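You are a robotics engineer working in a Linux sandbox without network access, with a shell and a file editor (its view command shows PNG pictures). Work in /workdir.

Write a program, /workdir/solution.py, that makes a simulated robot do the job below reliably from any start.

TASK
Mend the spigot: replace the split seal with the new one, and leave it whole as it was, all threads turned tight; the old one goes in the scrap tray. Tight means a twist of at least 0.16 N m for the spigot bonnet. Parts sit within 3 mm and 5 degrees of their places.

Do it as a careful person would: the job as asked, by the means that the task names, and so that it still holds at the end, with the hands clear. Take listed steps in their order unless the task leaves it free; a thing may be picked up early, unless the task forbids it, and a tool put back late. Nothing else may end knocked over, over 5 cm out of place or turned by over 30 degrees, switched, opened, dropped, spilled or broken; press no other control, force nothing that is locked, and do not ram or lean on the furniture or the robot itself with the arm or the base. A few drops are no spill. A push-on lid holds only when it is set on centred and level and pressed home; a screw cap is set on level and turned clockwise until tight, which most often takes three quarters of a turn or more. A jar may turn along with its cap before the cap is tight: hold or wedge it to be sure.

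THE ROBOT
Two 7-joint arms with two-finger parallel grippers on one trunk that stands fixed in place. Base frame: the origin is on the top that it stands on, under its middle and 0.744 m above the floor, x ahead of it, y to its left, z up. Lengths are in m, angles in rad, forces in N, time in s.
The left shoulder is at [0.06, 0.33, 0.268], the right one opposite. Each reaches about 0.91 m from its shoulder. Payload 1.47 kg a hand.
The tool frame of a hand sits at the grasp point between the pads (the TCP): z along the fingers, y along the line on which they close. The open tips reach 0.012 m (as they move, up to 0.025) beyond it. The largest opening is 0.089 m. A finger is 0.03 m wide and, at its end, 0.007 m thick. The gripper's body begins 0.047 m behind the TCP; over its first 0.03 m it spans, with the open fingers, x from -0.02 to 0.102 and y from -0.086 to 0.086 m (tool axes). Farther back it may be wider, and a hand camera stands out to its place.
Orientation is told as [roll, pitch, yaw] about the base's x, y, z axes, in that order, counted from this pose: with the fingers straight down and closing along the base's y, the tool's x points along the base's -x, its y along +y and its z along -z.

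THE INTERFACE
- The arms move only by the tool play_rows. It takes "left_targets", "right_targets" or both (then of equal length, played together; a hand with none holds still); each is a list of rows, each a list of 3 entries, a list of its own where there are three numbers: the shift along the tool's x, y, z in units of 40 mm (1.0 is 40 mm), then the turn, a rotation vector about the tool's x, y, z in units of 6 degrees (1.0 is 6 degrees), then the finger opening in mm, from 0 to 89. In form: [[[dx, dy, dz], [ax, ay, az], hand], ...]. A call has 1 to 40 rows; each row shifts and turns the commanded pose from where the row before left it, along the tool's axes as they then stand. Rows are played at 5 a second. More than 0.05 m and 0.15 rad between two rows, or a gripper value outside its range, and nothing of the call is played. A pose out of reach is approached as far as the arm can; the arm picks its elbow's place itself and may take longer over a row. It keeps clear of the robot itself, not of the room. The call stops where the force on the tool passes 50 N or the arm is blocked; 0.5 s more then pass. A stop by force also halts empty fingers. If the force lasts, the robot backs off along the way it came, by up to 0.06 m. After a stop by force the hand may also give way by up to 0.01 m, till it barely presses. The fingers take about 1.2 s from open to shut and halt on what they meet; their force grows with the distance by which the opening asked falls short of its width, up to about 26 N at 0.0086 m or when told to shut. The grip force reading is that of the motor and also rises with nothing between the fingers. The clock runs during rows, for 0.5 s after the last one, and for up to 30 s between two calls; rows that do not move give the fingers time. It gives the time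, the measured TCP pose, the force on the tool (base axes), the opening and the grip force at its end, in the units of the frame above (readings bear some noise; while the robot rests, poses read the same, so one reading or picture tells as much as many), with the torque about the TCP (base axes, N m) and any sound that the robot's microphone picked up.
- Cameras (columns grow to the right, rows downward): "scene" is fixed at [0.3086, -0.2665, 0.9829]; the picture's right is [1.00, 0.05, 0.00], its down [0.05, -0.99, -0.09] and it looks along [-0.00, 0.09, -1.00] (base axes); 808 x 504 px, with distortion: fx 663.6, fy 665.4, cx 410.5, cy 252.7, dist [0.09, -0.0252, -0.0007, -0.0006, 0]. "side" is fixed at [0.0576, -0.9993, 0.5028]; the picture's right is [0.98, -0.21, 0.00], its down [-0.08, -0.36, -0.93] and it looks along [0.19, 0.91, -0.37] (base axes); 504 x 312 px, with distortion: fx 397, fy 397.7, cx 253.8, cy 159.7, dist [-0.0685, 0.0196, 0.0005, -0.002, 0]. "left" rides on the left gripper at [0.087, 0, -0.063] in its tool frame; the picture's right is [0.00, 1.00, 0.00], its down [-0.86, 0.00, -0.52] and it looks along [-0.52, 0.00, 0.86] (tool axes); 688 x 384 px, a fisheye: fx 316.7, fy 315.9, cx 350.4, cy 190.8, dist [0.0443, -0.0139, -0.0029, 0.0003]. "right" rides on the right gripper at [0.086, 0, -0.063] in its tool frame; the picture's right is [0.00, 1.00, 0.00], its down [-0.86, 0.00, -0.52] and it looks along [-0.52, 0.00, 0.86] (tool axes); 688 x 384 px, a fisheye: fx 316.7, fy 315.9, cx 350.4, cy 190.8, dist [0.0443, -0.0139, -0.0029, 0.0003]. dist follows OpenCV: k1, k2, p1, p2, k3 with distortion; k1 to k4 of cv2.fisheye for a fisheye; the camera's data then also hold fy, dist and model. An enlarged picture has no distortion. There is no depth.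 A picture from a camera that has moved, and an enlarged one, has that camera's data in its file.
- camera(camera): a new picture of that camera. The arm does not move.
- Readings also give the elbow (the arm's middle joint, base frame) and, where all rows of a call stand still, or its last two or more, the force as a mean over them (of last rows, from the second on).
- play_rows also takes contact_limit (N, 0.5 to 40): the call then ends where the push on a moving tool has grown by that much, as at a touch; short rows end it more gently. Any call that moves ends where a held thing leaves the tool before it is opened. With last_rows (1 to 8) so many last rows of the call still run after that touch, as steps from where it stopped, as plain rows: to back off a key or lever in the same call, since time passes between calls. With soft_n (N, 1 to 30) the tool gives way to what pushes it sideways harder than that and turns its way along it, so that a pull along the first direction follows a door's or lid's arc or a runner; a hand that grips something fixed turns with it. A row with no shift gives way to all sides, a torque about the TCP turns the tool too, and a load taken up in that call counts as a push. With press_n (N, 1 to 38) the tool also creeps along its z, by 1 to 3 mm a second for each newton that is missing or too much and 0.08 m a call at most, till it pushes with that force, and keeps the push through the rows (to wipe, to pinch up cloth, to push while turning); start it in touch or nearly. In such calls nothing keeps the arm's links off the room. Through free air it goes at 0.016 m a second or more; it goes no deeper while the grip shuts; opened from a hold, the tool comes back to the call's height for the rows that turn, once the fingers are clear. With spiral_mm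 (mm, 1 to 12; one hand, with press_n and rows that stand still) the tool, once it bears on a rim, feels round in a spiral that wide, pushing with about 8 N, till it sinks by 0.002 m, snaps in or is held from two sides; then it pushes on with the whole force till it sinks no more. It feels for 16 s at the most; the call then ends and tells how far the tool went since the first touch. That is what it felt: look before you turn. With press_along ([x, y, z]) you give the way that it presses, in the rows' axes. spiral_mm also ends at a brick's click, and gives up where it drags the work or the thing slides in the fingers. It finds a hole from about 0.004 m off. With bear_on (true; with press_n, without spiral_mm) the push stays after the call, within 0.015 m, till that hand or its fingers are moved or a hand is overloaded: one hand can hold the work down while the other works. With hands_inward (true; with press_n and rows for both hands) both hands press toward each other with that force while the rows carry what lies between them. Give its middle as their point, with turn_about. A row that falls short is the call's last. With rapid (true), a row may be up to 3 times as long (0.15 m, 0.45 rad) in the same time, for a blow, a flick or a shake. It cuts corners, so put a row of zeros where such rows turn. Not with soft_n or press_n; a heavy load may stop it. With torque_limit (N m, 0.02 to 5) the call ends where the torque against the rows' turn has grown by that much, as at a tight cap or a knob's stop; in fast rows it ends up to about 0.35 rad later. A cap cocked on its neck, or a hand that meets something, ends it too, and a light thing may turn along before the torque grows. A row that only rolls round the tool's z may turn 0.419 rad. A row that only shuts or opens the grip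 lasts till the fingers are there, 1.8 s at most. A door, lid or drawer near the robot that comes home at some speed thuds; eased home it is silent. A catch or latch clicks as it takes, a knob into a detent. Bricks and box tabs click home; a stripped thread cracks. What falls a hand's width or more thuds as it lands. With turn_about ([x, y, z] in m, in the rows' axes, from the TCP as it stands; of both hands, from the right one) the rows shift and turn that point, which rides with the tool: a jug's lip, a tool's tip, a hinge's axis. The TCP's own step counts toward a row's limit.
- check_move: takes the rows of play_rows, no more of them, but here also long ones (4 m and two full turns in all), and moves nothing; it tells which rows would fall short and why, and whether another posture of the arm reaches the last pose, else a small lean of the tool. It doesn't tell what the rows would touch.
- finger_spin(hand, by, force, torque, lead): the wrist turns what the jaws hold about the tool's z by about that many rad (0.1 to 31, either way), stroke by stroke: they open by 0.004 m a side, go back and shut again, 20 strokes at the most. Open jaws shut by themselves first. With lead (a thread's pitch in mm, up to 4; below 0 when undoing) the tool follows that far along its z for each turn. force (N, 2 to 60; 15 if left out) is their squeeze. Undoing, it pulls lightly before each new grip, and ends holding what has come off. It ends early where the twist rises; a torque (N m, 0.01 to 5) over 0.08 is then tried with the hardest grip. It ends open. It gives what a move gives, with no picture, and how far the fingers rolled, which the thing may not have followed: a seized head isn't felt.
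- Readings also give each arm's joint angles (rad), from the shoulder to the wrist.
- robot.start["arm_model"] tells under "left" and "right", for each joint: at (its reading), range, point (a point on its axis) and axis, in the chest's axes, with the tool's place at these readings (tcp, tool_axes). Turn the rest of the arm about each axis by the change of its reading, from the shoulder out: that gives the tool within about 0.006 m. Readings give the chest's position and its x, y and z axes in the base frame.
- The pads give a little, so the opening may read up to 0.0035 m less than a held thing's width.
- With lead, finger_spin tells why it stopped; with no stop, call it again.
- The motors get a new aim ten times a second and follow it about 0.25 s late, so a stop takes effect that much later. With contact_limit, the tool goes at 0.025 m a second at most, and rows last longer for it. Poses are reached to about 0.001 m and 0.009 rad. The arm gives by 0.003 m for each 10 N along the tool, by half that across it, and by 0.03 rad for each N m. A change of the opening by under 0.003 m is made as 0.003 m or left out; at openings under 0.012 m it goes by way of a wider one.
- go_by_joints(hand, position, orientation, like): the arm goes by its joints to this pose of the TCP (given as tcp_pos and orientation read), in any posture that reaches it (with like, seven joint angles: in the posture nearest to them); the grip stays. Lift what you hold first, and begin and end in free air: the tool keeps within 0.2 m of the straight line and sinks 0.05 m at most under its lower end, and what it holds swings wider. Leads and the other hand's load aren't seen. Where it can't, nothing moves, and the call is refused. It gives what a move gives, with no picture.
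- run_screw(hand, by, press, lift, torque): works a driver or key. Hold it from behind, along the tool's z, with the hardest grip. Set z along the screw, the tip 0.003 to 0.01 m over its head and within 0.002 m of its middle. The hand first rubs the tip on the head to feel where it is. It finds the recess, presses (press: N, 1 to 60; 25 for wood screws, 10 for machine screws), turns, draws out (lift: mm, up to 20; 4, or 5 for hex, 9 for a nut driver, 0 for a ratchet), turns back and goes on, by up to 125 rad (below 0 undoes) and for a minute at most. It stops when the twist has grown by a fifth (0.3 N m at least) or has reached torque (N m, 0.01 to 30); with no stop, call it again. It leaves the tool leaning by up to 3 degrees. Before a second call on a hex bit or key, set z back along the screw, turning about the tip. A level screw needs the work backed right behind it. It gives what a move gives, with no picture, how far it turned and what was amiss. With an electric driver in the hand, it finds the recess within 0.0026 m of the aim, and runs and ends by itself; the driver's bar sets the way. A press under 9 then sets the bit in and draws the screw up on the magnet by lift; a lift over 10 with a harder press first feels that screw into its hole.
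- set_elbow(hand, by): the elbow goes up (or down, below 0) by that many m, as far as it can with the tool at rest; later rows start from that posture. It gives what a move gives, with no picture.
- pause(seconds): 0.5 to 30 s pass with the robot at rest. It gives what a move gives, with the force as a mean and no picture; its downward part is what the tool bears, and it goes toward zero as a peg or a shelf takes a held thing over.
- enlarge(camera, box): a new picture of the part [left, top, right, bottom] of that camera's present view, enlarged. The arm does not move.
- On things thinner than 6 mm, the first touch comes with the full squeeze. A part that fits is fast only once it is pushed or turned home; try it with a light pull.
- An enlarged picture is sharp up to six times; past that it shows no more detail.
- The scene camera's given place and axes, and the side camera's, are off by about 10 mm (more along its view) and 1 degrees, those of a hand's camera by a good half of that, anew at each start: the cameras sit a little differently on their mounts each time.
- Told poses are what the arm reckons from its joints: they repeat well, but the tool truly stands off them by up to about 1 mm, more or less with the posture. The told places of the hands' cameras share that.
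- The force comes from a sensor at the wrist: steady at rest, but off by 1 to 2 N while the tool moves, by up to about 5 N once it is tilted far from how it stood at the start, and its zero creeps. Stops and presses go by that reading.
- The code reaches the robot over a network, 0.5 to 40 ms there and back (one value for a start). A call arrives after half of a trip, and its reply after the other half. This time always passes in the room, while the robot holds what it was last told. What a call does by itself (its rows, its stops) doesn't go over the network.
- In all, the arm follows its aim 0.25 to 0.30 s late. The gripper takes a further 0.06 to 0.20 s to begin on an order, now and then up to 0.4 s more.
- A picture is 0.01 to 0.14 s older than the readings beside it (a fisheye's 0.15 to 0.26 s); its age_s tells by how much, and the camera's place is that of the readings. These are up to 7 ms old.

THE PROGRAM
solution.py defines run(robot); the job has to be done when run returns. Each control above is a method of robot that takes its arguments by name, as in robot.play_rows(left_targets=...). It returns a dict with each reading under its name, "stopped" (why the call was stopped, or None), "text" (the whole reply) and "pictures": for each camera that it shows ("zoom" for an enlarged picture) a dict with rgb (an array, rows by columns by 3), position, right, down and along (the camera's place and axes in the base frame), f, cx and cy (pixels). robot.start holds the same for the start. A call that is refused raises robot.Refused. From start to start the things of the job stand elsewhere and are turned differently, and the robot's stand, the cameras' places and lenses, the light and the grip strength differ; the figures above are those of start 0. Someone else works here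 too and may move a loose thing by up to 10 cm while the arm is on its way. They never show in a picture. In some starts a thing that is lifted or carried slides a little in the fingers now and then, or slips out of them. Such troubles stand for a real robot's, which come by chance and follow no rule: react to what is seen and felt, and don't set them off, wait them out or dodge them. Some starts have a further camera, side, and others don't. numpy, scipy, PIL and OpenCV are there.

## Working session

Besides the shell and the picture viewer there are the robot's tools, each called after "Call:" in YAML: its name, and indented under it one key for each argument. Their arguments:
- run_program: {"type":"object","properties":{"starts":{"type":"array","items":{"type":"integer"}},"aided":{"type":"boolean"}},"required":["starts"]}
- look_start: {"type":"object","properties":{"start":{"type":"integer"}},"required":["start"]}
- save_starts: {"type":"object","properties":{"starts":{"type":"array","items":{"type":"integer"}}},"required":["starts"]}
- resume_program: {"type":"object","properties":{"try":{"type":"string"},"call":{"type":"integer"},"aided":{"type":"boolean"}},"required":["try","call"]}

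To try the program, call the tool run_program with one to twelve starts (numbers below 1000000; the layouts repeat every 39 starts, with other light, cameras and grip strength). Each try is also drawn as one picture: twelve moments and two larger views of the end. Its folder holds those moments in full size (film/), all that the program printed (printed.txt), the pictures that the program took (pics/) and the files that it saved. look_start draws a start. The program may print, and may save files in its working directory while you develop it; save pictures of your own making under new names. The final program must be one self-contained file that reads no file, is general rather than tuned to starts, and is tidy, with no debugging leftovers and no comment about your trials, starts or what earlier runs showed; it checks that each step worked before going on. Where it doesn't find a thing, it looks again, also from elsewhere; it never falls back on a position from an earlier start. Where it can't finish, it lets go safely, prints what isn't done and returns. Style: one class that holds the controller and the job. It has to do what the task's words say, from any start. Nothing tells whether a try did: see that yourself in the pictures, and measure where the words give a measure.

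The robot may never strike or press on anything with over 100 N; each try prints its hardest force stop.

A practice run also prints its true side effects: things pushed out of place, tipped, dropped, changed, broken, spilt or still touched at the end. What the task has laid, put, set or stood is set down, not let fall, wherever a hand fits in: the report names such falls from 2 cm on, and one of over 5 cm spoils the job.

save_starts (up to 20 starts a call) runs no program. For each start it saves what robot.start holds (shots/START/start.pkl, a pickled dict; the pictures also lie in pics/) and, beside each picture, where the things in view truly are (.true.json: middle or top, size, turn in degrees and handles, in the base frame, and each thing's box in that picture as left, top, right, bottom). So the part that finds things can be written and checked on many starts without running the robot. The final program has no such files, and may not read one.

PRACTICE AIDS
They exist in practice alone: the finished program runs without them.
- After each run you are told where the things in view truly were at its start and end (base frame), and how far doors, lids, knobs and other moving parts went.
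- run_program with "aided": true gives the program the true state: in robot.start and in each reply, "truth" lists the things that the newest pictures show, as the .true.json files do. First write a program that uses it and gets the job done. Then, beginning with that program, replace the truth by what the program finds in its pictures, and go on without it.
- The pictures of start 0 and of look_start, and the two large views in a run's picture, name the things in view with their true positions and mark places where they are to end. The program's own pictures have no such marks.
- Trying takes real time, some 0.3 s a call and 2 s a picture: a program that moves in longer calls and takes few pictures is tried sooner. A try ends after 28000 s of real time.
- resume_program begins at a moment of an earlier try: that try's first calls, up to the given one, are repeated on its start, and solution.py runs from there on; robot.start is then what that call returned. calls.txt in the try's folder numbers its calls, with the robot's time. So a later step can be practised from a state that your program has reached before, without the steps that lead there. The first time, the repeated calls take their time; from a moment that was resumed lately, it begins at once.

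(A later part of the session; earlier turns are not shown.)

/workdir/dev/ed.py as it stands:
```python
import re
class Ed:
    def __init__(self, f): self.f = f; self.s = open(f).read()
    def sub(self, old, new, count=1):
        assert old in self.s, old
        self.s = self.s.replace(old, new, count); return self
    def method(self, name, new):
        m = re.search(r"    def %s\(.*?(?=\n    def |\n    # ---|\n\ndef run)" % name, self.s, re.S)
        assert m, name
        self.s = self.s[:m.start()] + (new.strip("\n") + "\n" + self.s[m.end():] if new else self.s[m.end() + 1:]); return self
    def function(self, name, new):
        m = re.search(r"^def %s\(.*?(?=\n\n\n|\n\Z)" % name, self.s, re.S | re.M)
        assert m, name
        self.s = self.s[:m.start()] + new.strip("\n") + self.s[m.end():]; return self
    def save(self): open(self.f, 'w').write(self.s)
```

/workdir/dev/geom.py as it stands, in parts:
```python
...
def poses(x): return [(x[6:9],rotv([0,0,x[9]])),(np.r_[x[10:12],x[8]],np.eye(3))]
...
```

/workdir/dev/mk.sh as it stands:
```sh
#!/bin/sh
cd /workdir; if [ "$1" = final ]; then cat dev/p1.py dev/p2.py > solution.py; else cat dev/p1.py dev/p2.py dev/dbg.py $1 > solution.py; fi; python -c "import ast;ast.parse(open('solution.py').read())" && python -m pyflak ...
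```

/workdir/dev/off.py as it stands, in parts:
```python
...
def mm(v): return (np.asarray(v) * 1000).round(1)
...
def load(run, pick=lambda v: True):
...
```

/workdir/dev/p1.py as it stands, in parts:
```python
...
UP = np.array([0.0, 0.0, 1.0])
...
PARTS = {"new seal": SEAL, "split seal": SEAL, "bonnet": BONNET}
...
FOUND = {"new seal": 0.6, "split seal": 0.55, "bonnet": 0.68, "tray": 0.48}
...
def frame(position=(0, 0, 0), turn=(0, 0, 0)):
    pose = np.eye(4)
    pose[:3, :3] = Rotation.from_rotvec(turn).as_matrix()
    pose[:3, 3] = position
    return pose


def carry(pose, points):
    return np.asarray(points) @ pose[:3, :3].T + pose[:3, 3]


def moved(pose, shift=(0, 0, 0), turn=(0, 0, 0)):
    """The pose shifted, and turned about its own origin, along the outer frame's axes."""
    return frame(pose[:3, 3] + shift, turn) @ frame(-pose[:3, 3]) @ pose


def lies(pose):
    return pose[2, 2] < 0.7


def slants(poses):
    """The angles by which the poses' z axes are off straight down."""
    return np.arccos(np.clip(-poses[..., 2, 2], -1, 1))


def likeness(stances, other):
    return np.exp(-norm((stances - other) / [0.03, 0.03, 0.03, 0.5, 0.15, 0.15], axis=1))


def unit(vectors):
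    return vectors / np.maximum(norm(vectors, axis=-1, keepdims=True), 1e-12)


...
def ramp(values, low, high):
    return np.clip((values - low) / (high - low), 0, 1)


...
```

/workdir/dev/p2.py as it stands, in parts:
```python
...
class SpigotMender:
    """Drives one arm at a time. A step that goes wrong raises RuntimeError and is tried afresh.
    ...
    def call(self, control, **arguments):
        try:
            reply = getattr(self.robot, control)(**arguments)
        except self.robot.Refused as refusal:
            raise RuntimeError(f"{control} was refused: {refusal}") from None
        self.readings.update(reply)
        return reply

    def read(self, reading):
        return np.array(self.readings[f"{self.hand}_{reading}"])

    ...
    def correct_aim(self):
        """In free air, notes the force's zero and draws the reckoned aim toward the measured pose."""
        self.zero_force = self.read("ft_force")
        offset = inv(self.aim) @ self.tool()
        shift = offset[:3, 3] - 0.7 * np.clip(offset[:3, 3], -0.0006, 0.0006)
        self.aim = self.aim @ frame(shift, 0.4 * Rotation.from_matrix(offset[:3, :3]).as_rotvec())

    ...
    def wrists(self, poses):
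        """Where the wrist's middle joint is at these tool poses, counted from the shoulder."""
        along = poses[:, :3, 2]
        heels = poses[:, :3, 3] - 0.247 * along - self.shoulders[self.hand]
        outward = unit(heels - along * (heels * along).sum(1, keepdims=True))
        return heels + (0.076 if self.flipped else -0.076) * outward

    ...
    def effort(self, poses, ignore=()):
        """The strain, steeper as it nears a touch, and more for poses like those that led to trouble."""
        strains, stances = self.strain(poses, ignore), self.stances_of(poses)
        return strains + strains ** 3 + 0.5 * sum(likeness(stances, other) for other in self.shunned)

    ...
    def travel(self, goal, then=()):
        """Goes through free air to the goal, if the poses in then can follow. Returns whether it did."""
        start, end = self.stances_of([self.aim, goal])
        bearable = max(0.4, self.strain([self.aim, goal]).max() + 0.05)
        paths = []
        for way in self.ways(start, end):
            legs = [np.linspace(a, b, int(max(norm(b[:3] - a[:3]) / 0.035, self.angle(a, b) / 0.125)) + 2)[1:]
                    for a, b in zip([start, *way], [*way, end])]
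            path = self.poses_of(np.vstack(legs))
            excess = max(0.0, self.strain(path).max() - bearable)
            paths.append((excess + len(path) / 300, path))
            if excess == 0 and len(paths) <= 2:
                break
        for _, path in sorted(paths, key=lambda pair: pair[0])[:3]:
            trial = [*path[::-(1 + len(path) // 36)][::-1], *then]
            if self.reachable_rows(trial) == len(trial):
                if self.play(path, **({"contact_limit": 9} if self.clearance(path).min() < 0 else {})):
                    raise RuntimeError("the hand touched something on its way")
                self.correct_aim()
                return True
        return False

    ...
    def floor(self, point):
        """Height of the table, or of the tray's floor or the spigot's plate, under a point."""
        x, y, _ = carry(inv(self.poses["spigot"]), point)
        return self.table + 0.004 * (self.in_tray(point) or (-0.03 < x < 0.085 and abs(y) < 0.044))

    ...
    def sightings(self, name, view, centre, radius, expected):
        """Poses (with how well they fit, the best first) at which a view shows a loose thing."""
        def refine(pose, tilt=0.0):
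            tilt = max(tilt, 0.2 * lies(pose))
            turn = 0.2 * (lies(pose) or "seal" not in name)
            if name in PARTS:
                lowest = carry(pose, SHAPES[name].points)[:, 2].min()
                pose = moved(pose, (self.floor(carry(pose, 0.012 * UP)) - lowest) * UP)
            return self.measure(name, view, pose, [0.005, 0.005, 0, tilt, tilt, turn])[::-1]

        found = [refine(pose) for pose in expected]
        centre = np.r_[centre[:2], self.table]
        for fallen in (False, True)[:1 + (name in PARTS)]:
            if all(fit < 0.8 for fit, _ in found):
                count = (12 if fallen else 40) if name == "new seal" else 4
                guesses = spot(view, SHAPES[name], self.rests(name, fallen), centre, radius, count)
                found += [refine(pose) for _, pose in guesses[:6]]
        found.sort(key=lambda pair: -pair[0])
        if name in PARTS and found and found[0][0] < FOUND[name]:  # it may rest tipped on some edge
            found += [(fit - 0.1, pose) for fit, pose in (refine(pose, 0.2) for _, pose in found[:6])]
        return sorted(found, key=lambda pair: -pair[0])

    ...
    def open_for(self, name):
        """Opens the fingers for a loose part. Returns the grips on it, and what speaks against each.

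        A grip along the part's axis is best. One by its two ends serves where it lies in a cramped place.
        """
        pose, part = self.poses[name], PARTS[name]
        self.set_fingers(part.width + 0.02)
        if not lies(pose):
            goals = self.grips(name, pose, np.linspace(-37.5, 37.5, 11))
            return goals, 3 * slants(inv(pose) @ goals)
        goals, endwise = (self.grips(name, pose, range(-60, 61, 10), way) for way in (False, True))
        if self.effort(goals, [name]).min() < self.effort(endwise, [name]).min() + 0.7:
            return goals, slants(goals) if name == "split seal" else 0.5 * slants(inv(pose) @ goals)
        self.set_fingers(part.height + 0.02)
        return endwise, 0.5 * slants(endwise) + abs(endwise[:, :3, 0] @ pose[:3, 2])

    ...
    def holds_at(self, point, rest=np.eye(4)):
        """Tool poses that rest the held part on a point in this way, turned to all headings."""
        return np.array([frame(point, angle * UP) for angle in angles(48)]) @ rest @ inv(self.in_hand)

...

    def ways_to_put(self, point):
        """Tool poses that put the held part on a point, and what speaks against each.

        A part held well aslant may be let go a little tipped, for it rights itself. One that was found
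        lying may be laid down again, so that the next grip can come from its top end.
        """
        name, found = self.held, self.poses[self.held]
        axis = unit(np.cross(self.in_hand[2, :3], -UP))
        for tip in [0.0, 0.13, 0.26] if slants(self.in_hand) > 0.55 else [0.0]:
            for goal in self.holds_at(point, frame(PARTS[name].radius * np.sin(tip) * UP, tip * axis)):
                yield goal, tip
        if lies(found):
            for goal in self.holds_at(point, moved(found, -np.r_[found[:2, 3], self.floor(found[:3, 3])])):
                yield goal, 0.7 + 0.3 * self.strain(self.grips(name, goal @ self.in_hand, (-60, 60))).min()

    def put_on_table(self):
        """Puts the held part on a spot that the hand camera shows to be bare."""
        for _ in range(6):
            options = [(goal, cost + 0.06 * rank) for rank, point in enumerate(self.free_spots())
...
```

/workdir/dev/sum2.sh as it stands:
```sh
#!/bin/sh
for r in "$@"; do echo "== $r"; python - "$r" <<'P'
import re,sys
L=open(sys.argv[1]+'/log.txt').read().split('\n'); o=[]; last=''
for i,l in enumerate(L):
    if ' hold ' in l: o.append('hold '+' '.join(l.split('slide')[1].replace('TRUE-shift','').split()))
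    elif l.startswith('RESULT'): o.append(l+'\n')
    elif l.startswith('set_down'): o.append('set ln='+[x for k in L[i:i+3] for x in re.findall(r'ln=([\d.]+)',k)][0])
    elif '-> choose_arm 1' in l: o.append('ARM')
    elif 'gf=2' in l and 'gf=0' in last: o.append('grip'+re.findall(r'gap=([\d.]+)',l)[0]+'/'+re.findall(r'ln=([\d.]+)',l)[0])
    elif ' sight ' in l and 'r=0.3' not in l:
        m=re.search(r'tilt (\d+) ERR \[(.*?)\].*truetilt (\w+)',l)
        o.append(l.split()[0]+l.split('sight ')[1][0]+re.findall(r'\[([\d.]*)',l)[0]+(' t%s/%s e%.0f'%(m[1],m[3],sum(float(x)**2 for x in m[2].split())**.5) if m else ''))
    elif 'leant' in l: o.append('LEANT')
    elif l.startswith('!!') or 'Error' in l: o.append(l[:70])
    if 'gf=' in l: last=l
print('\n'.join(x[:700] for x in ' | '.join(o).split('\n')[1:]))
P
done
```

Call:
run_program:
  starts: [4,26,36,22]
  aided: true

```text
start 4: the program ran to its end; ended at 426 s after 309 calls; force stops 0; side effects: none; picture: runs/035_start4/film.png
truly, at the start (base frame, m): new seal middle [0.27, -0.339, 0.022], turned -75.0 degrees; spigot bonnet middle [0.222, -0.247, 0.103], turned -90.0 degrees; scrap tray top [0.16, -0.128, 0.004], turned 128.0 degrees; leaflet middle [0.551, -0.23, 0.133], turned -94.0 degrees; portion ring middle [0.391, 0.044, 0.007], turned -90.0 degrees; pump plunger middle [0.46, 0.13, 0.052], turned -90.0 degrees; collar nut middle [0.36, 0.124, 0.012], turned -90.0 degrees; pump head middle [0.26, 0.104, 0.015], turned 0.0 degrees; scrap tray middle [0.16, -0.128, 0.011], turned -52.0 degrees; syrup server middle [0.369, 0.254, 0.05], turned -90.0 degrees
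truly, at the end (base frame, m): new seal middle [0.295, -0.09, 0.022], turned 40.0 degrees; spigot bonnet middle [0.222, -0.247, 0.103], turned -90.0 degrees; scrap tray top [0.16, -0.128, 0.004], turned 128.0 degrees; scrap tray middle [0.16, -0.128, 0.011], turned -52.0 degrees; portion ring middle [0.391, 0.044, 0.007], turned -90.0 degrees; pump head middle [0.26, 0.104, 0.015], turned 0.0 degrees; leaflet middle [0.551, -0.23, 0.133], turned -94.0 degrees; collar nut middle [0.36, 0.124, 0.012], turned -90.0 degrees; pump plunger middle [0.46, 0.13, 0.052], turned -90.0 degrees; valve ball middle [0.244, 0.233, 0.013], turned -90.0 degrees; syrup server middle [0.369, 0.254, 0.05], turned -90.0 degrees
Trouble: the new seal is no longer where it was

start 26: the program ran to its end; ended at 904 s after 581 calls; force stops 0; side effects: none; picture: runs/035_start26/film.png
truly, at the start (base frame, m): new seal middle [0.292, -0.325, 0.018], turned 91.0 degrees; spigot bonnet middle [0.237, -0.173, 0.1], turned -87.0 degrees; scrap tray top [0.112, -0.106, 0.0], turned 68.0 degrees; leaflet middle [0.491, -0.146, 0.129], turned -77.0 degrees; portion ring middle [0.39, 0.126, 0.003], turned -87.0 degrees; pump plunger middle [0.455, 0.215, 0.048], turned -87.0 degrees; collar nut middle [0.356, 0.204, 0.008], turned -87.0 degrees; pump head middle [0.257, 0.179, 0.011], turned 3.0 degrees
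truly, at the end (base frame, m): new seal middle [0.292, -0.325, 0.018], turned 91.0 degrees; spigot bonnet middle [0.252, -0.004, 0.012], turned -145.0 degrees; split seal middle [0.237, -0.173, 0.076], turned -87.0 degrees; scrap tray top [0.112, -0.106, 0.0], turned 68.0 degrees; leaflet middle [0.491, -0.146, 0.129], turned -77.0 degrees; scrap tray middle [0.112, -0.106, 0.007], turned -112.0 degrees; portion ring middle [0.39, 0.126, 0.003], turned -87.0 degrees; pump head middle [0.257, 0.179, 0.011], turned 3.0 degrees; collar nut middle [0.356, 0.204, 0.008], turned -87.0 degrees; pump plunger middle [0.455, 0.215, 0.048], turned -87.0 degrees
Trouble: stopped in row 6 (left hand): the arm was blocked (forearm on something outside); the commanded pose is now the measured one
Trouble: the bonnet cannot be taken from above
Trouble: the bonnet cannot be taken from above
Trouble: the bonnet cannot be taken from above
Trouble: the bonnet cannot be taken from above
Trouble: the bonnet cannot be taken from above

start 36: the program ran to its end; ended at 371 s after 318 calls; force stops 0; side effects: none; picture: runs/035_start36/film.png
truly, at the start (base frame, m): new seal middle [0.19, -0.291, 0.018], turned -70.0 degrees; spigot bonnet middle [0.241, -0.147, 0.1], turned -81.0 degrees; scrap tray top [0.146, 0.009, 0.001], turned 123.0 degrees; leaflet middle [0.539, -0.081, 0.129], turned -75.0 degrees; portion ring middle [0.365, 0.165, 0.004], turned -81.0 degrees; scrap tray middle [0.146, 0.009, 0.008], turned -57.0 degrees; pump plunger middle [0.421, 0.26, 0.049], turned -81.0 degrees; collar nut middle [0.323, 0.24, 0.008], turned -81.0 degrees; pump head middle [0.227, 0.205, 0.012], turned 9.0 degrees
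truly, at the end (base frame, m): new seal middle [0.138, -0.281, 0.008], turned -148.0 degrees; spigot bonnet middle [0.241, -0.147, 0.1], turned -81.0 degrees; scrap tray top [0.146, 0.009, 0.001], turned 123.0 degrees; scrap tray middle [0.146, 0.009, 0.008], turned -57.0 degrees
Trouble: the hand touched something on its way
Trouble: out of reach
Trouble: the arm finds no free way to the place
Trouble: out of reach
Trouble: the hand touched something on its way down

start 22: the program ran to its end; ended at 478 s after 308 calls; force stops 0; side effects: none; picture: runs/035_start22/film.png
truly, at the start (base frame, m): new seal middle [0.203, -0.098, 0.016], turned 17.0 degrees; spigot bonnet middle [0.26, -0.17, 0.098], turned -86.0 degrees; scrap tray top [0.177, -0.01, -0.001], turned 83.0 degrees; leaflet middle [0.555, -0.125, 0.127], turned -85.0 degrees; portion ring middle [0.41, 0.131, 0.002], turned -86.0 degrees; pump plunger middle [0.474, 0.221, 0.047], turned -86.0 degrees; scrap tray middle [0.177, -0.01, 0.006], turned -97.0 degrees; collar nut middle [0.374, 0.209, 0.006], turned -86.0 degrees
truly, at the end (base frame, m): new seal middle [0.386, -0.053, 0.005], turned -92.0 degrees; spigot bonnet middle [0.26, -0.17, 0.098], turned -86.0 degrees; scrap tray top [0.177, -0.01, -0.001], turned 83.0 degrees; leaflet middle [0.555, -0.125, 0.127], turned -85.0 degrees; portion ring middle [0.41, 0.131, 0.002], turned -86.0 degrees; scrap tray middle [0.177, -0.01, 0.006], turned -97.0 degrees; collar nut middle [0.374, 0.209, 0.006], turned -86.0 degrees; pump head middle [0.276, 0.182, 0.01], turned 4.0 degrees; pump plunger middle [0.474, 0.221, 0.047], turned -86.0 degrees; letter tile middle [0.22, 0.695, 0.002], turned -84.0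 degrees; letter tile middle [0.293, 0.7, 0.002], turned -81.0 degrees
Trouble: the new seal is no longer where it was
Trouble: the new seal cannot be taken from above
Trouble: the new seal cannot be taken from above
Trouble: the new seal cannot be taken from above
```

```bash
cd /workdir && dev/sum2.sh runs/035_* | cut -c1-700; grep -n "blocked" -B8 runs/035_start26/log.txt | head -24 | cut -c1-220; grep -n "touched\|out of reach" -B3 runs/035_start36/log.txt | cut -c1-250
```

```text
== runs/035_start22
 | #49n0.82 t106/86 e2 | #53n0.5 t99/86 e2 | !! pick_up the new seal is no longer where it was | #59n0.69 t96/86 e1 | #62n0.74 t92/86 e1 | grip20.3/0.35 | set ln=0.35 | #78n0.99 t87/86 e2 | #82n0.99 t86/86 e1 | grip20.3/0.35 | set ln=0.35 | #98n0.99 t87/86 e1 | #102n0.97 t86/86 e1 | grip20.3/0.35 | set ln=0.35 | #118n0.99 t87/86 e1 | #122n0.97 t86/86 e1 | grip20.3/0.35 | set ln=0.35 | #138n1.0 t87/86 e1 | #142n0.98 t86/86 e0 | #146n0.95 t86/86 e1 | grip20.3/0.35 | set ln=0.35 | #162n0.97 t86/86 e1 | #166n0.93 t85/86 e1 | grip20.3/0.35 | set ln=0.35 | #182n0.88 t85/86 e1 | #186n0.81 t86/86 e1 | grip20.3/0.35 | set ln=0.35 | #202n0.89 t85/86 e2 | #206n0.91 t86/86 e1 | grip20.3/0.35 | set ln=0.

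== runs/035_start26
 | #98b0.98 t110/110 e1 | #102b0.84 t110/110 e1 | grip39.6/0.35 | set ln=1.31 | LEANT | LEANT | !! set_down stopped in row 6 (left hand): the arm was blocked (forearm | !! put_on_table stopped in row 6 (left hand): the arm was blocked (for | LEANT | LEANT | set ln=0.35 | #133b0.85 t110/110 e1 | #137b0.81 t110/110 e1 | grip39.6/0.35 | set ln=0.35 | #156b0.84 t110/110 e1 | #160b0.87 t110/110 e1 | grip39.6/0.35 | set ln=0.35 | #179b0.87 t111/110 e2 | #183b0.86 t110/110 e1 | grip39.6/0.35 | set ln=0.35 | #202b0.87 t110/110 e1 | #206b0.82 t110/110 e1 | grip40.0/0.35 | set ln=1.31 | #225b0.91 t0/0 e0 | #229b0.92 t0/0 e1 | #233b0.91 t0/0 e1 | grip40.0/0.00 | hold -0.0 [ 0.9 -0.2 -0.6] tilt 0 | RESU
 | #247b0.78 t105/106 e2 | #251b0.86 t105/106 e2 | grip38.8/0.53 | set ln=0.52 | #267b0.98 t106/106 e1 | #271b1.0 t106/106 e1 | grip38.4/0.52 | set ln=0.52 | #287b0.98 t105/106 e1 | #291b0.99 t106/106 e1 | grip38.4/0.52 | set ln=0.52 | #307b0.99 t105/106 e2 | #311b0.98 t106/106 e1 | grip38.4/0.52 | set ln=0.52 | #327b0.99 t105/106 e1 | #331b0.9 t105/106 e1 | #335b0.98 t106/106 e1 | grip38.4/0.53 | set ln=0.53 | #351b0.9 t105/106 e1 | #355b0.99 t106/106 e1 | grip38.8/0.53 | set ln=0.53 | #371b0.89 t105/106 e1 | #375b0.99 t106/106 e1 | grip38.8/0.52 | set ln=0.52 | #391b0.9 t105/106 e1 | #395b0.99 t106/106 e1 | grip38.8/0.52 | set ln=0.52 | #411b0.92 t105/106 e1 | #415b0.98 t106/106 e1 | #419b

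== runs/035_start36
 | #57n0.87 t90/86 e2 | #62n0.86 t90/86 e2 | grip19.5/0.70 | !! put_on_table the hand touched something on its way | set ln=0.70 | #85n0.97 t86/86 e1 | #89n0.99 t85/86 e1 | grip20.5/0.00 | set ln=0.00 | #105n0.97 t86/86 e1 | #109n0.83 t88/86 e2 | grip20.5/1.05 | set ln=0.49 | #125n0.9 t0/0 e1 | #129n0.95 t0/0 e1 | grip11.5/0.01 | hold -0.0 [ 1.1 -0.7 -0.9] tilt 1 | RESULT 1 True 83
 | #143n0.97 t88/86 e2 | #147n0.95 t86/86 e1 | grip20.5/0.52 | set ln=0.52 | #163n0.96 t86/86 e1 | #167n0.98 t85/86 e1 | grip20.5/0.00 | set ln=0.01 | #183n0.96 t86/86 e1 | #187n0.8 t88/86 e2 | grip20.5/1.05 | set ln=0.49 | #203n0.88 t0/0 e2 | #207n0.95 t0/0 e1 | grip11.5/0.00 | hold 0.0 [ 1.4 0. -0.6] tilt 1 | RESULT 2 True 75
 | #222n1.0 t87/86 e2 | #227n0.95 t86/86 e1 | !! pick_up out of reach | #242n0.97 t87/86 e1 | !! pick_up the arm finds no free way to the place | #265n0.98 t86/86 e1 | !! pick_up out of reach | #293n0.99 t86/86 e1 | #313n0.76 t84/86 e1 | !! pick_up the hand touched something on its way down | RESULT 3 False 98

== runs/035_start4
 | #52n0.67 t98/86 e2 | #56n0.58 t94/86 e2 | !! pick_up the new seal is no longer where it was | #62n0.57 t101/86 e1 | #66n0.95 t87/86 e2 | #69n0.96 t87/86 e1 | grip20.4/0.18 | set ln=0.17 | #85n0.98 t87/86 e1 | #89n0.78 t86/86 e3 | grip20.4/0.52 | set ln=0.98 | #105n0.85 t0/0 e1 | #109n0.91 t0/0 e0 | grip11.2/0.00 | hold 0.0 [0.3 0.2 0.5] tilt 1 | RESULT 1 True 68
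 | #123n0.84 t98/86 e2 | #128n0.77 t91/86 e3 | #133n0.82 t88/86 e2 | grip42.0/0.00 | set ln=0.01 | #149n0.97 t88/86 e1 | #153n0.95 t87/86 e1 | grip20.4/1.05 | set ln=0.47 | #169n0.89 t0/0 e0 | #173n0.92 t0/0 e0 | grip11.6/0.00 | hold 0.0 [0.2 0.2 0.6] tilt 0 | RESULT 2 True 61
 | #187n0.69 t95/86 e2 | #191n0.78 t89/86 e3 | #194n0.99 t87/86 e1 | grip20.4/0.17 | set ln=0.17 | #210n0.98 t87/86 e1 | #214n0.82 t86/86 e3 | grip20.4/0.52 | set ln=0.99 | #230n0.88 t0/0 e1 | #234n0.94 t0/0 e1 | grip11.2/0.00 | hold -0.0 [ 0.4 -0.5 0.5] tilt 1 | RESULT 3 True 58
 | #248n0.79 t97/86 e2 | #253n0.75 t92/86 e3 | grip42.0/0.01 | set ln=0.01 | #269n0.95 t88/86 e2 | #273n0.96 t87/86 e1 | grip20.4/1.05 | set ln=0.47 | #289n0.87 t0/0 e0 | #293n0.92 t0/0 e0 | grip11.2/0.00 | hold 0.0 [0.5 0.9 0.2] tilt 0 | RESULT 4 True 56
 | set ln=0.01
110-   #106 t=164.1 n=12  xy=[263.8  42.7] h=175.4 sw=2.03 ln=0.35 F=[0.5, 0.2, -0.1] Tz=-0.01 gap=39.6 gf=27.1 
111-put_on_table
112-   #107 check left hand would fall short: row 33 (row 33: joint 1.. at its end (1 is at the shoulder); short by 0.045 m and 0.0 rad; another posture of the arm reaches the last pose)
113-   #108 check left hand would fall short: row 33 (row 33: joint 1.. at its end (1 is at the shoulder); short by 0.045 m and 0.0 rad; another posture of the arm reaches the last pose)
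114-   #109 check left hand would fall short: row 19 (row 19: joint 1.. at its end (1 is at the shoulder); short by 0.045 m and 0.0 rad; another posture of the arm reaches the last pose)
115-   #111 t=173.3 n=32  xy=[263.6 -26. ] h=118.7 sw=0.50 ln=1.30 F=[0.2, 0.3, 0.0] Tz=-0.07 gap=39.6 gf=26.6 
116-set_down
117-   #113 t=177.8 n=17 {'contact_limit': 6} xy=[264.2 -26.7] h=48.4 sw=0.50 ln=1.31 F=[0.1, 0.2, 0.0] Tz=-0.07 gap=39.6 gf=27.2 the left forearm leant on something, up to 11 N
118:   #114 t=179.4 n=21 {'contact_limit': 3} xy=[264.  -26.7] h=50.3 sw=0.50 ln=1.31 F=[0.3, 0.4, -0.6] Tz=-0.1 gap=39.6 gf=26.9 the left forearm leant on something, up to 57 N | hardest press of base, trunk or arm so f
119:!! set_down stopped in row 6 (left hand): the arm was blocked (forearm on something outside); the commanded pose is now the measured one
120:!! put_on_table stopped in row 6 (left hand): the arm was blocked (forearm on something outside); the commanded pose is now the measured one
62-put_on_table
63-   #67 check left hand would fall short: row 1.. (row 1: the arm would meet the robot's body; short by 0.03 m and 0.0 rad; another posture of the arm reaches the last pose)
64-   #69 t=77.1 n=10 {'contact_limit': 9} xy=[ 144.1 -227.5] h=75.3 sw=1.86 ln=0.68 F=[0.3, 0.5, 0.2] Tz=0.03 gap=19.2 gf=28.0 STOP4 
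65:!! put_on_table the hand touched something on its way
--
223-   #224 t=311.4 n=3  xy=[ 207.  -277.5] h=196.6 sw=2.05 ln=0.17 F=[0.0, 0.0, -0.3] Tz=0.0 gap=63.2 gf=0.0 
224-   #226 t=313.4 n=7  xy=[ 141.6 -278.2] h=71.3 sw=2.05 ln=0.35 F=[-0.2, 0.1, 0.0] Tz=0.01 gap=63.2 gf=0.2 
225-   #227 sight new seal r=0.04 [0.95] [ 149.7 -298.2    6. ] tilt 86 ERR [-0.4  0.5 -0.4] yaw -44 truetilt 86 0.0s
226:   #228 t=314.6 n=11 {'contact_limit': 6} xy=[ 141.3 -278.4] h=61.2 sw=2.05 ln=0.35 F=[-0.1, 0.1, 0.2] Tz=0.01 gap=63.2 gf=0.0 left hand out of reach, approached as far as the arm can: row 3 (row 3: the arm would meet the robot's body; short by 0
227:!! pick_up out of reach
--
289-   #283 check left hand would fall short: row 21.. (row 21: the arm would meet the robot's body; short by 0.023 m and 0.0 rad; another posture of the arm reaches the last pose)
290-   #284 check left hand would fall short: row 22 (row 22: the arm would meet the robot's body; short by 0.035 m and 0.0 rad; another posture of the arm reaches the last pose)
291-   #286 t=339.3 n=40  xy=[ 144.1 -275.6] h=174.8 sw=-1.10 ln=1.05 F=[-0.4, 0.3, -0.1] Tz=0.05 gap=63.2 gf=0.1 
292:   #287 t=340.7 n=6  xy=[ 144.9 -275.8] h=91.0 sw=-1.10 ln=1.05 F=[-0.1, 0.5, 0.1] Tz=0.06 gap=63.2 gf=0.3 left hand out of reach, approached as far as the arm can: row 4 (row 4: the arm would meet the robot's body; short by 0.023 m and 0.0 rad)
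293:!! pick_up out of reach
--
319-   #312 t=364.0 n=38  xy=[ 145.1 -275.4] h=67.8 sw=-1.11 ln=1.05 F=[-0.2, 0.4, -0.2] Tz=0.06 gap=63.2 gf=0.1 
320-   #313 sight new seal r=0.04 [0.76, 0.68, 0.67, 0.6] [ 149.5 -297.9    5.6] tilt 84 ERR [-0.5  0.8 -0.3] yaw -41 truetilt 86 0.5s
321-   #314 t=365.7 n=10 {'contact_limit': 6} xy=[ 145.5 -275.3] h=62.1 sw=-1.11 ln=1.05 F=[-0.2, 0.3, -0.1] Tz=0.05 gap=63.2 gf=0.1 STOP3 
322:!! pick_up the hand touched something on its way down
```

```bash
cd /workdir && cat > tmp/t17.py <<'E'
exec(open('/workdir/dev/off.py').read())
for run in sys.argv[1:]:
    d = pickle.load(open(run + '/dbg.pkl', 'rb'))
    m = SpigotMender.__new__(SpigotMender); m.shoulders=d['shoulders']; last=None
    for a in d['arms']:
        m.hand,m.flipped=a['hand'],a['flipped']
        if slants(a['tool'])>0.9 and a['tool'][2,3]<0.055:
            w=m.wrists(a['tool'][None])[0]+m.shoulders[m.hand]
            if last is None or a['n']>last+2: print(run[5:],a['n'],'tcp',mm(a['tool'][:3,3]),'heel',mm(carry(a['tool'],-0.247*UP)),'wrist',mm(w),'elbow',mm(a['elbow']),a['leant'])
            last=a['n']
E
python tmp/t17.py runs/035_start26 runs/035_start4 runs/035_start36 runs/034_start0; sed -n 52,66p runs/035_start36/log.txt | cut -c1-200; ls runs/035_start26/film
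```

```text
035_start26 113 tcp [264.2 -26.7  44.3] heel [ 60.6  97.3 108.9] wrist [103.2 147.2 147.3] elbow [-212.2  320.9  147. ] True
035_start26 217 tcp [279.7  40.6  43.5] heel [ 161.6 -166.6  107.9] wrist [ 115.  -126.2  152.3] elbow [-19.2  79.  406.9] False
035_start4 97 tcp [278.9 -77.5  46.7] heel [119.5  52.  183.9] wrist [156.1 116.1 165.9] elbow [ 82.  211.9 540. ] False
035_start4 154 tcp [270.4 -67.6  28.7] heel [111.5  75.5 152.2] wrist [161.5 132.7 150.5] elbow [ 87. 198. 533.] False
035_start4 222 tcp [278.9 -77.2  47.7] heel [118.4  51.8 184.1] wrist [155.2 116.  166.7] elbow [ 65.2 205.9 539. ] False
035_start4 274 tcp [270.4 -66.5  28.6] heel [105.   69.1 152.1] wrist [153.2 127.9 152.2] elbow [ 65.9 191.1 531. ] False
035_start36 110 tcp [ 117.8 -105.3   23.1] heel [179.9  99.4 146.6] wrist [106.6 119.  151. ] elbow [134.  211.  529.9] False
035_start36 188 tcp [ 118.3 -103.8   24. ] heel [189.9  97.3 148.2] wrist [117.5 120.  153.2] elbow [145.9 216.  529. ] False
034_start0 139 tcp [173.9 -74.7  24.5] heel [192.  138.2 148.5] wrist [116.3 141.3 154.2] elbow [101.  211.9 538.2] False
034_start0 197 tcp [172.3 -73.8  24.4] heel [185.8 139.7 147.9] wrist [110.  140.9 154. ] elbow [ 65.9 198.9 535.1] False
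   -> choose_arm 0.0
pick_up new seal
   #58 t=64.3 n=3  xy=[ 183.6 -282.7] h=200.3 sw=2.10 ln=0.00 F=[0.1, 0.1, -0.1] Tz=0.0 gap=32.5 gf=0.1 
   #59 check left hand would fall short: row 1 (row 1: the arm would meet the other arm; short by 0.007 m and 0.209 rad; another posture of the arm reaches the last pose)
   #61 t=67.3 n=12  xy=[ 164.5 -287.8] h=71.2 sw=1.65 ln=0.70 F=[0.0, 0.3, -0.1] Tz=0.04 gap=32.5 gf=0.1 
   #62 sight new seal r=0.04 [0.86] [ 163.  -288.8    7.3] tilt 90 ERR [ 1.   1.3 -0.7] yaw 2 truetilt 86 0.0s
   #63 t=70.2 n=11 {'contact_limit': 6} xy=[ 164.1 -287.6] h=30.2 sw=1.64 ln=0.70 F=[-0.3, 0.3, 0.2] Tz=0.04 gap=32.5 gf=0.0 
   #64 t=71.8 n=3  xy=[ 164.1 -287.7] h=30.3 sw=1.64 ln=0.70 F=[-0.1, 0.3, 0.2] Tz=0.04 gap=19.5 gf=27.9 
   #65 check left hand would fall short: row 2.. (row 2: the arm would meet the robot's body; short by 0.012 m and 0.0 rad; another posture of the arm reaches the last pose)
   #66 t=72.9 n=3  xy=[ 164.3 -287.7] h=44.7 sw=1.64 ln=0.70 F=[0.0, 0.4, -0.1] Tz=0.04 gap=19.5 gf=27.5 
put_on_table
   #67 check left hand would fall short: row 1.. (row 1: the arm would meet the robot's body; short by 0.03 m and 0.0 rad; another posture of the arm reaches the last pose)
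   #69 t=77.1 n=10 {'contact_limit': 9} xy=[ 144.1 -227.5] h=75.3 sw=1.86 ln=0.68 F=[0.3, 0.5, 0.2] Tz=0.03 gap=19.2 gf=28.0 STOP4 
!! put_on_table the hand touched something on its way
   #70 t=78.3 n=3  xy=[ 143.6 -227.6] h=74.4 sw=1.86 ln=0.68 F=[0.4, 0.0, 0.2] Tz=-0.03 gap=19.2 gf=27.7 
00_0s.png
01_41s.png
02_64s.png
03_105s.png
04_150s.png
05_217s.png
06_272s.png
07_382s.png
08_528s.png
09_693s.png
10_772s.png
11_904s.png
```

```bash
cd /workdir && cat > tmp/t18.py <<'E'
import pickle,sys,numpy as np
for run in sys.argv[1:]:
    try: A=pickle.load(open(run+'/dbg.pkl','rb'))['arms']
    except Exception: continue
    z=np.array([a['elbow'][2] for a in A]); i=z.argmin()
    if z[i]<0.45 or any(a['leant'] for a in A): print(run[5:], 'min elbow',z[i],'n',A[i]['n'],A[i]['flipped'],'slant %.2f'%np.arccos(-A[i]['tool'][2,2]), 'share low %.2f'%(z<0.42).mean(), 'leant',sum(a['leant'] for a in A))
E
python tmp/t18.py runs/02[6-9]_* runs/03*; python - <<'E'
import pickle
A=pickle.load(open('/workdir/runs/035_start26/dbg.pkl','rb'))['arms']
for a in A:
    if 100<a['n']<135: print(a['n'],a['elbow'],a['joints'])
E
```

```text
033_start17 min elbow 0.4482 n 16 False slant 0.17 share low 0.00 leant 2
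033_start20 min elbow 0.4451 n 27 False slant 1.00 share low 0.00 leant 0
034_start0 min elbow 0.3 n 320 False slant 0.87 share low 0.06 leant 0
034_start26 min elbow 0.3799 n 201 False slant 0.52 share low 0.01 leant 0
034_start36 min elbow 0.4389 n 38 False slant 0.00 share low 0.00 leant 0
034_start4 min elbow 0.3609 n 162 False slant 0.00 share low 0.29 leant 0
035_start26 min elbow 0.147 n 113 False slant 1.31 share low 0.31 leant 4
035_start36 min elbow 0.261 n 287 False slant 1.05 share low 0.09 leant 0
035_start4 min elbow 0.3469 n 254 False slant 0.01 share low 0.22 leant 0
101 [0.0712, 0.3709, 0.5631] [1.265, -0.281, -0.459, 2.728, 0.37, 0.588, 1.59]
103 [0.0961, 0.2691, 0.557] [1.398, 0.068, -0.499, 2.693, 0.991, 0.426, 1.052]
104 [0.0961, 0.2691, 0.557] [1.398, 0.068, -0.499, 2.693, 0.991, 0.426, 1.052]
106 [0.0501, 0.412, 0.554] [1.196, -0.435, -0.403, 2.662, 0.236, 0.784, 1.731]
111 [-0.2289, 0.3031, 0.203] [0.061, -1.7, 2.128, 2.62, 2.475, 0.124, -0.367]
113 [-0.2122, 0.3209, 0.147] [0.103, -1.869, 2.353, 2.508, 2.424, 0.103, -0.045]
114 [-0.2122, 0.3209, 0.147] [0.103, -1.869, 2.353, 2.508, 2.424, 0.094, -0.042]
115 [-0.2122, 0.3209, 0.147] [0.103, -1.869, 2.353, 2.508, 2.424, 0.094, -0.042]
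116 [-0.2151, 0.323, 0.1541] [0.115, -1.848, 2.309, 2.555, 2.4, 0.127, -0.059]
118 [-0.228, 0.3232, 0.194] [0.143, -1.749, 2.002, 2.742, 2.196, 0.265, -0.166]
123 [-0.0058, 0.1049, 0.4509] [-1.063, -0.86, 1.759, 1.925, 0.831, 1.543, -0.26]
125 [-0.0022, 0.0851, 0.4249] [-1.126, -0.951, 1.897, 1.963, 0.937, 1.422, -0.309]
126 [0.0, 0.0788, 0.4171] [-1.143, -0.976, 1.932, 1.965, 0.965, 1.395, -0.319]
127 [0.0, 0.0788, 0.4171] [-1.143, -0.976, 1.932, 1.965, 0.965, 1.395, -0.319]
129 [-0.0039, 0.1242, 0.473] [-1.028, -0.777, 1.677, 1.866, 0.735, 1.63, -0.218]
131 [-0.0999, 0.187, 0.475] [-0.494, -0.841, 1.278, 2.236, 0.831, 1.328, -0.298]
134 [-0.099, 0.187, 0.4749] [-0.496, -0.841, 1.278, 2.236, 0.831, 1.328, -0.298]
```

```bash
cd /workdir && cat > tmp/e.py <<'E'
import sys; sys.path.insert(0,'dev')
from ed import Ed
Ed('dev/p1.py').sub('''def likeness(''','''def askew(grips, pose):
    """How hard these grips make it to stand a lying part up, from 0 to 1."""
    return ramp(slants(inv(pose) @ grips), 0.65, 1.3)


def likeness(''').save()
e=Ed('dev/p2.py')
e.sub('''            tilt = max(tilt, 0.2 * lies(pose))
''','''            tilt = max(tilt, 0.2 * (lies(pose) and name == "bonnet"))
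''')
e.sub('''        if name in PARTS and found and found[0][0] < FOUND[name]:  # it may rest tipped on some edge
            found += [(fit - 0.1, pose) for fit, pose in (refine(pose, 0.2) for _, pose in found[:6])]
''','''        if name in PARTS and found and found[0][0] < (0.8 if lies(found[0][1]) else FOUND[name]):
            tipped = [refine(pose, 0.2) for _, pose in found[:6]]  # it may rest on some edge
            found += [(fit - 0.1, pose) for fit, pose in tipped]
''')
e.sub('else 0.5 * slants(inv(pose) @ goals)','else askew(goals, pose)')
e.method('ways_to_put','''
    def ways_to_put(self, point):
        """Tool poses that put the held part on a point, and what speaks against each.

        A part held well aslant may be let go a little tipped, for it rights itself. One that was found
        lying may be laid down again, so that the next grip can come from its top end.
        """
        name, found = self.held, self.poses[self.held]
        axis = unit(np.cross(self.in_hand[2, :3], -UP))
        for tip in [0.0, 0.13, 0.26] if slants(self.in_hand) > 0.55 else [0.0]:
            goals = self.holds_at(point, frame(PARTS[name].radius * np.sin(tip) * UP, tip * axis))
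            yield from ((goal, tip) for goal in goals[slants(goals) < 1.05])
        if lies(found):
            for goal in self.holds_at(point, moved(found, -np.r_[found[:2, 3], self.floor(found[:3, 3])]))[::2]:
                pose = goal @ self.in_hand
                grips = self.grips(name, pose, (-60, -50, -40, 40, 50, 60))
                yield goal, 0.7 + (self.effort(grips) + askew(grips, pose)).min()
''')
e.sub('''                self.correct_aim()
                return True
''','''                if self.read("elbow")[2] < 0.4:
                    self.call("set_elbow", hand=self.hand, by=0.2)
                self.correct_aim()
                return True
''')
e.save()
E
python tmp/e.py; dev/mk.sh dev/h_drop.py
```

```text
1544 solution.py
```

Call:
run_program:
  starts: [0,26,36,22]
  aided: true

```text
start 0: the program ran to its end; ended at 732 s after 433 calls; force stops 0; side effects: none; picture: runs/036_start0/film.png
truly, at the start (base frame, m): new seal middle [0.325, -0.323, 0.018], turned 71.0 degrees; spigot bonnet middle [0.26, -0.196, 0.1], turned -81.0 degrees; scrap tray top [0.201, -0.321, 0.0], turned -156.0 degrees; leaflet middle [0.498, -0.128, 0.129], turned -63.0 degrees; portion ring middle [0.38, 0.118, 0.003], turned -81.0 degrees
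truly, at the end (base frame, m): new seal middle [0.325, -0.323, 0.018], turned 71.0 degrees; spigot bonnet middle [0.162, -0.136, 0.012], turned -17.0 degrees; split seal middle [0.26, -0.196, 0.076], turned -81.0 degrees; scrap tray top [0.201, -0.321, 0.0], turned -156.0 degrees; scrap tray middle [0.201, -0.321, 0.007], turned 24.0 degrees; leaflet middle [0.498, -0.128, 0.129], turned -63.0 degrees; pump head middle [0.242, 0.157, 0.011], turned 9.0 degrees; portion ring middle [0.38, 0.118, 0.003], turned -81.0 degrees; collar nut middle [0.337, 0.192, 0.008], turned -81.0 degrees
Trouble: the bonnet cannot be taken from above
Trouble: the bonnet cannot be taken from above
Trouble: the bonnet cannot be taken from above
Trouble: the bonnet cannot be taken from above

start 26: the program ran to its end; ended at 646 s after 439 calls; force stops 0; side effects: none; picture: runs/036_start26/film.png
truly, at the start (base frame, m): new seal middle [0.292, -0.325, 0.018], turned 91.0 degrees; spigot bonnet middle [0.237, -0.173, 0.1], turned -87.0 degrees; scrap tray top [0.112, -0.106, 0.0], turned 68.0 degrees; leaflet middle [0.491, -0.146, 0.129], turned -77.0 degrees; portion ring middle [0.39, 0.126, 0.003], turned -87.0 degrees; pump plunger middle [0.455, 0.215, 0.048], turned -87.0 degrees; collar nut middle [0.356, 0.204, 0.008], turned -87.0 degrees; pump head middle [0.257, 0.179, 0.011], turned 3.0 degrees
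truly, at the end (base frame, m): new seal middle [0.292, -0.325, 0.018], turned 91.0 degrees; spigot bonnet middle [0.269, -0.029, 0.027], turned 113.0 degrees; split seal middle [0.237, -0.173, 0.076], turned -87.0 degrees; scrap tray top [0.112, -0.107, 0.0], turned 67.0 degrees; leaflet middle [0.492, -0.147, 0.129], turned -77.0 degrees; scrap tray middle [0.112, -0.107, 0.007], turned -113.0 degrees; portion ring middle [0.39, 0.126, 0.003], turned -87.0 degrees; pump head middle [0.257, 0.179, 0.011], turned 3.0 degrees; collar nut middle [0.356, 0.204, 0.008], turned -87.0 degrees; pump plunger middle [0.455, 0.215, 0.048], turned -87.0 degrees
Trouble: stopped in row 4 (left hand): the arm was blocked (arm near the robot's body); the commanded pose is now the measured one
Trouble: the bonnet cannot be taken from above

start 36: the program ran to its end; ended at 373 s after 243 calls; force stops 0; side effects: none; picture: runs/036_start36/film.png
truly, at the start (base frame, m): new seal middle [0.19, -0.291, 0.018], turned -70.0 degrees; spigot bonnet middle [0.241, -0.147, 0.1], turned -81.0 degrees; scrap tray top [0.146, 0.009, 0.001], turned 123.0 degrees; leaflet middle [0.539, -0.081, 0.129], turned -75.0 degrees; portion ring middle [0.365, 0.165, 0.004], turned -81.0 degrees; scrap tray middle [0.146, 0.009, 0.008], turned -57.0 degrees; pump plunger middle [0.421, 0.26, 0.049], turned -81.0 degrees; collar nut middle [0.323, 0.24, 0.008], turned -81.0 degrees; pump head middle [0.227, 0.205, 0.012], turned 9.0 degrees
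truly, at the end (base frame, m): new seal middle [0.104, -0.154, 0.008], turned -38.0 degrees; spigot bonnet middle [0.241, -0.147, 0.1], turned -81.0 degrees; scrap tray top [0.147, 0.009, 0.001], turned 124.0 degrees; scrap tray middle [0.147, 0.009, 0.008], turned -56.0 degrees
Trouble: the new seal is no longer where it was
Trouble: the new seal is no longer where it was
Trouble: the new seal is no longer where it was
Trouble: the new seal cannot be taken from above

start 22: the program ran to its end; ended at 442 s after 323 calls; force stops 0; side effects: none; picture: runs/036_start22/film.png
truly, at the start (base frame, m): new seal middle [0.203, -0.098, 0.016], turned 17.0 degrees; spigot bonnet middle [0.26, -0.17, 0.098], turned -86.0 degrees; scrap tray top [0.177, -0.01, -0.001], turned 83.0 degrees; leaflet middle [0.555, -0.125, 0.127], turned -85.0 degrees; portion ring middle [0.41, 0.131, 0.002], turned -86.0 degrees; pump plunger middle [0.474, 0.221, 0.047], turned -86.0 degrees; scrap tray middle [0.177, -0.01, 0.006], turned -97.0 degrees; collar nut middle [0.374, 0.209, 0.006], turned -86.0 degrees
truly, at the end (base frame, m): new seal middle [0.32, -0.037, 0.016], turned -177.0 degrees; spigot bonnet middle [0.26, -0.17, 0.098], turned -86.0 degrees; scrap tray top [0.177, -0.01, -0.001], turned 82.0 degrees; leaflet middle [0.555, -0.125, 0.127], turned -85.0 degrees; scrap tray middle [0.177, -0.01, 0.006], turned -98.0 degrees; portion ring middle [0.41, 0.131, 0.002], turned -86.0 degrees; pump head middle [0.276, 0.182, 0.01], turned 4.0 degrees; collar nut middle [0.374, 0.209, 0.006], turned -86.0 degrees; pump plunger middle [0.474, 0.221, 0.047], turned -86.0 degrees; letter tile middle [0.22, 0.695, 0.002], turned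 -84.0 degrees; letter tile middle [0.293, 0.7, 0.002], turned -81.0 degrees
Trouble: the new seal is no longer where it was
Trouble: the new seal is no longer where it was
```

```bash
cd /workdir && sed -i "s/o.append(l.split()\[0\]+l.split('sight ')\[1\]\[0\]+re.findall(r'\\\\\[(\[\\\\d.\]\*)',l)\[0\]+/(float(re.findall(r'\\\\[([\\\\d.]*)',l)[0] or 0)<0.75 or (m and abs(int(m[1])-int(m[3]))>5)) and &/" dev/sum2.sh; dev/sum2.sh runs/036_* | cut -c1-520; grep -n "blocked" -B6 runs/036_start26/log.txt | head -9 | cut -c1-220; python tmp/t18.py runs/036*; grep -c "'by'" runs/036*/log.txt
```

```text
== runs/036_start0
 | #96b0.94 t117/110 e2 | grip39.9/1.04 | set ln=1.05 | grip39.9/1.05 | set ln=1.05 | grip39.9/1.04 | set ln=1.04 | grip39.9/1.04 | set ln=1.04 | grip39.9/1.04 | set ln=1.04 | grip39.9/1.05 | set ln=1.05 | grip39.9/1.05 | set ln=1.04 | grip39.9/1.05 | set ln=1.04 | grip39.9/1.05 | set ln=1.05 | grip39.9/1.05 | set ln=1.05 | grip39.9/1.05 | set ln=1.05 | grip39.9/1.05 | set ln=1.05 | grip39.9/1.04 | set ln=1.04 | grip39.9/1.05 | set ln=1.05 | grip39.9/1.05 | set ln=1.05 | grip39.9/1.05 | set ln=1.04 | RESULT 1 False

== runs/036_start22
 | #49n0.67 t98/86 e2 | #54n0.74 t98/86 e2 | #59n0.71 t98/86 e2 | grip42.5/0.00 | set ln=0.01 | #75n0.71 t98/86 e3 | #79n0.78 t98/86 e2 | grip20.3/1.05 | set ln=0.53 | grip11.3/0.00 | hold -0.0 [ 0.7 -0.3 -1.2] tilt 1 | RESULT 1 True 61
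 | #113n0.64 t104/86 e2 | #117n0.65 t104/86 e3 | #120n0.59 t104/86 e3 | !! pick_up the new seal is no longer where it was | #126n0.66 t104/86 e1 | #129n0.57 t104/86 e1 | grip20.3/0.35 | set ln=0.35 | #145n0.74 t92/86 e4 | grip19.9/1.05 | set ln=0.48 | grip11.3/0.00 | hold -0.0 [ 0.2 -0.8 -0.1] tilt 1 | RESULT 2 True 70
 | #186n0.69 t104/86 e1 | #191n0.57 t115/86 e6 | !! pick_up the new seal is no longer where it was | #197n0.8 t104/86 e1 | #202n0.6 t104/86 e1 | grip42.5/0.17 | set ln=0.17 | #218n0.77 t104/86 e1 | #222n0.63 t104/86 e2 | grip20.7/1.05 | set ln=0.64 | grip11.3/0.00 | hold -0.0 [ 1.7 -0.7 -0.9] tilt 0 | RESULT 3 True 67
 | #256n0.68 t94/86 e3 | #260n0.72 t88/86 e3 | grip19.9/0.53 | set ln=0.53 | grip20.3/0.87 | set ln=0.62 | grip11.7/0.00 | hold -0.0 [ 1. -0.8 -1.5] tilt 0 | RESULT 4 True 62
 | set ln=0.00
== runs/036_start26
 | grip38.8/0.69 | set ln=0.69 | grip38.8/1.04 | set ln=0.67 | grip38.4/0.00 | hold -0.0 [-0.1 -0. -0.7] tilt 0 | RESULT 1 True 55
 | grip39.6/0.00 | hold -0.0 [ 0. 0.5 -0.4] tilt 0 | RESULT 2 True 15
 | grip38.8/1.05 | set ln=1.04 | !! set_down stopped in row 4 (left hand): the arm was blocked (arm nea | !! put_on_table stopped in row 4 (left hand): the arm was blocked (arm | set ln=1.05 | grip38.4/0.00 | set ln=0.00 | grip38.4/0.35 | set ln=0.35 | grip38.4/0.35 | set ln=0.35 | grip38.4/0.35 | set ln=0.35 | grip38.8/0.87 | set ln=0.71 | grip39.6/0.00 | hold 0.0 [ 0.5 0.2 -0.3] tilt 0 | RESULT 3 True 177
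 | grip38.4/0.52 | set ln=0.52 | grip38.4/0.17 | set ln=0.17 | grip38.8/0.87 | set ln=0.73 | grip39.6/0.00 | hold -0.0 [-0. 0.2 -0.2] tilt 0 | RESULT 4 True 79
 | set ln=0.00
== runs/036_start36
 | #51n0.74 t104/86 e1 | #55n0.74 t104/86 e2 | #59n0.58 t104/86 e3 | !! pick_up the new seal is no longer where it was | #65n0.71 t104/86 e2 | #69n0.77 t104/86 e2 | #74n0.61 t95/86 e3 | #79n0.58 t91/86 e3 | !! pick_up the new seal is no longer where it was | #85n0.77 t95/86 e1 | #89n0.73 t92/86 e2 | #93n0.88 t92/86 e1 | grip18.3/1.04 | set ln=1.04 | grip19.2/0.87 | set ln=0.87 | #133n0.64 t104/86 e2 | #137n0.61 t104/86 e2 | #140n0.6 t104/86 e2 | !! pick_up the new seal is no longer where it was | #146n0.59 t104/86 

188-   #182 t=284.9 n=12  xy=[298.4 -43.9] h=174.9 sw=0.38 ln=1.04 F=[0.3, 0.3, -0.6] Tz=-0.08 gap=38.8 gf=27.6 
189-put_on_table
190-   #184 t=290.8 n=23  xy=[256.7 -37. ] h=116.4 sw=1.76 ln=1.04 F=[0.0, -0.2, -0.1] Tz=0.03 gap=38.8 gf=27.6 
191-   #185 t=292.0 n=0 {'by': 0.2} xy=[256.7 -37.3] h=116.8 sw=1.76 ln=1.04 F=[0.0, 0.2, -0.1] Tz=-0.01 gap=38.8 gf=27.7 left hand out of reach, approached as far as the arm can: row 1
192-set_down
193-   #187 t=296.0 n=17 {'contact_limit': 6} xy=[256.  -37.2] h=44.1 sw=1.77 ln=1.04 F=[-0.1, 0.5, -0.2] Tz=-0.05 gap=38.8 gf=27.8 
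194:   #188 t=297.2 n=21 {'contact_limit': 3} xy=[256.1 -37. ] h=41.3 sw=1.77 ln=1.04 F=[0.1, 0.0, -0.5] Tz=0.0 gap=38.8 gf=28.3 stops so far: 1 | stopped in row 4 (left hand): the arm was blocked (arm near the robot's b
195:!! set_down stopped in row 4 (left hand): the arm was blocked (arm near the robot's body); the commanded pose is now the measured one
196:!! put_on_table stopped in row 4 (left hand): the arm was blocked (arm near the robot's body); the commanded pose is now the measured one
036_start22 min elbow 0.365 n 285 False slant 0.87 share low 0.01 leant 0
036_start26 min elbow 0.313 n 198 False slant 1.05 share low 0.31 leant 0
036_start36 min elbow 0.258 n 72 False slant 0.87 share low 0.07 leant 0
runs/036_start0/log.txt:0
runs/036_start22/log.txt:1
runs/036_start26/log.txt:10
runs/036_start36/log.txt:1
```

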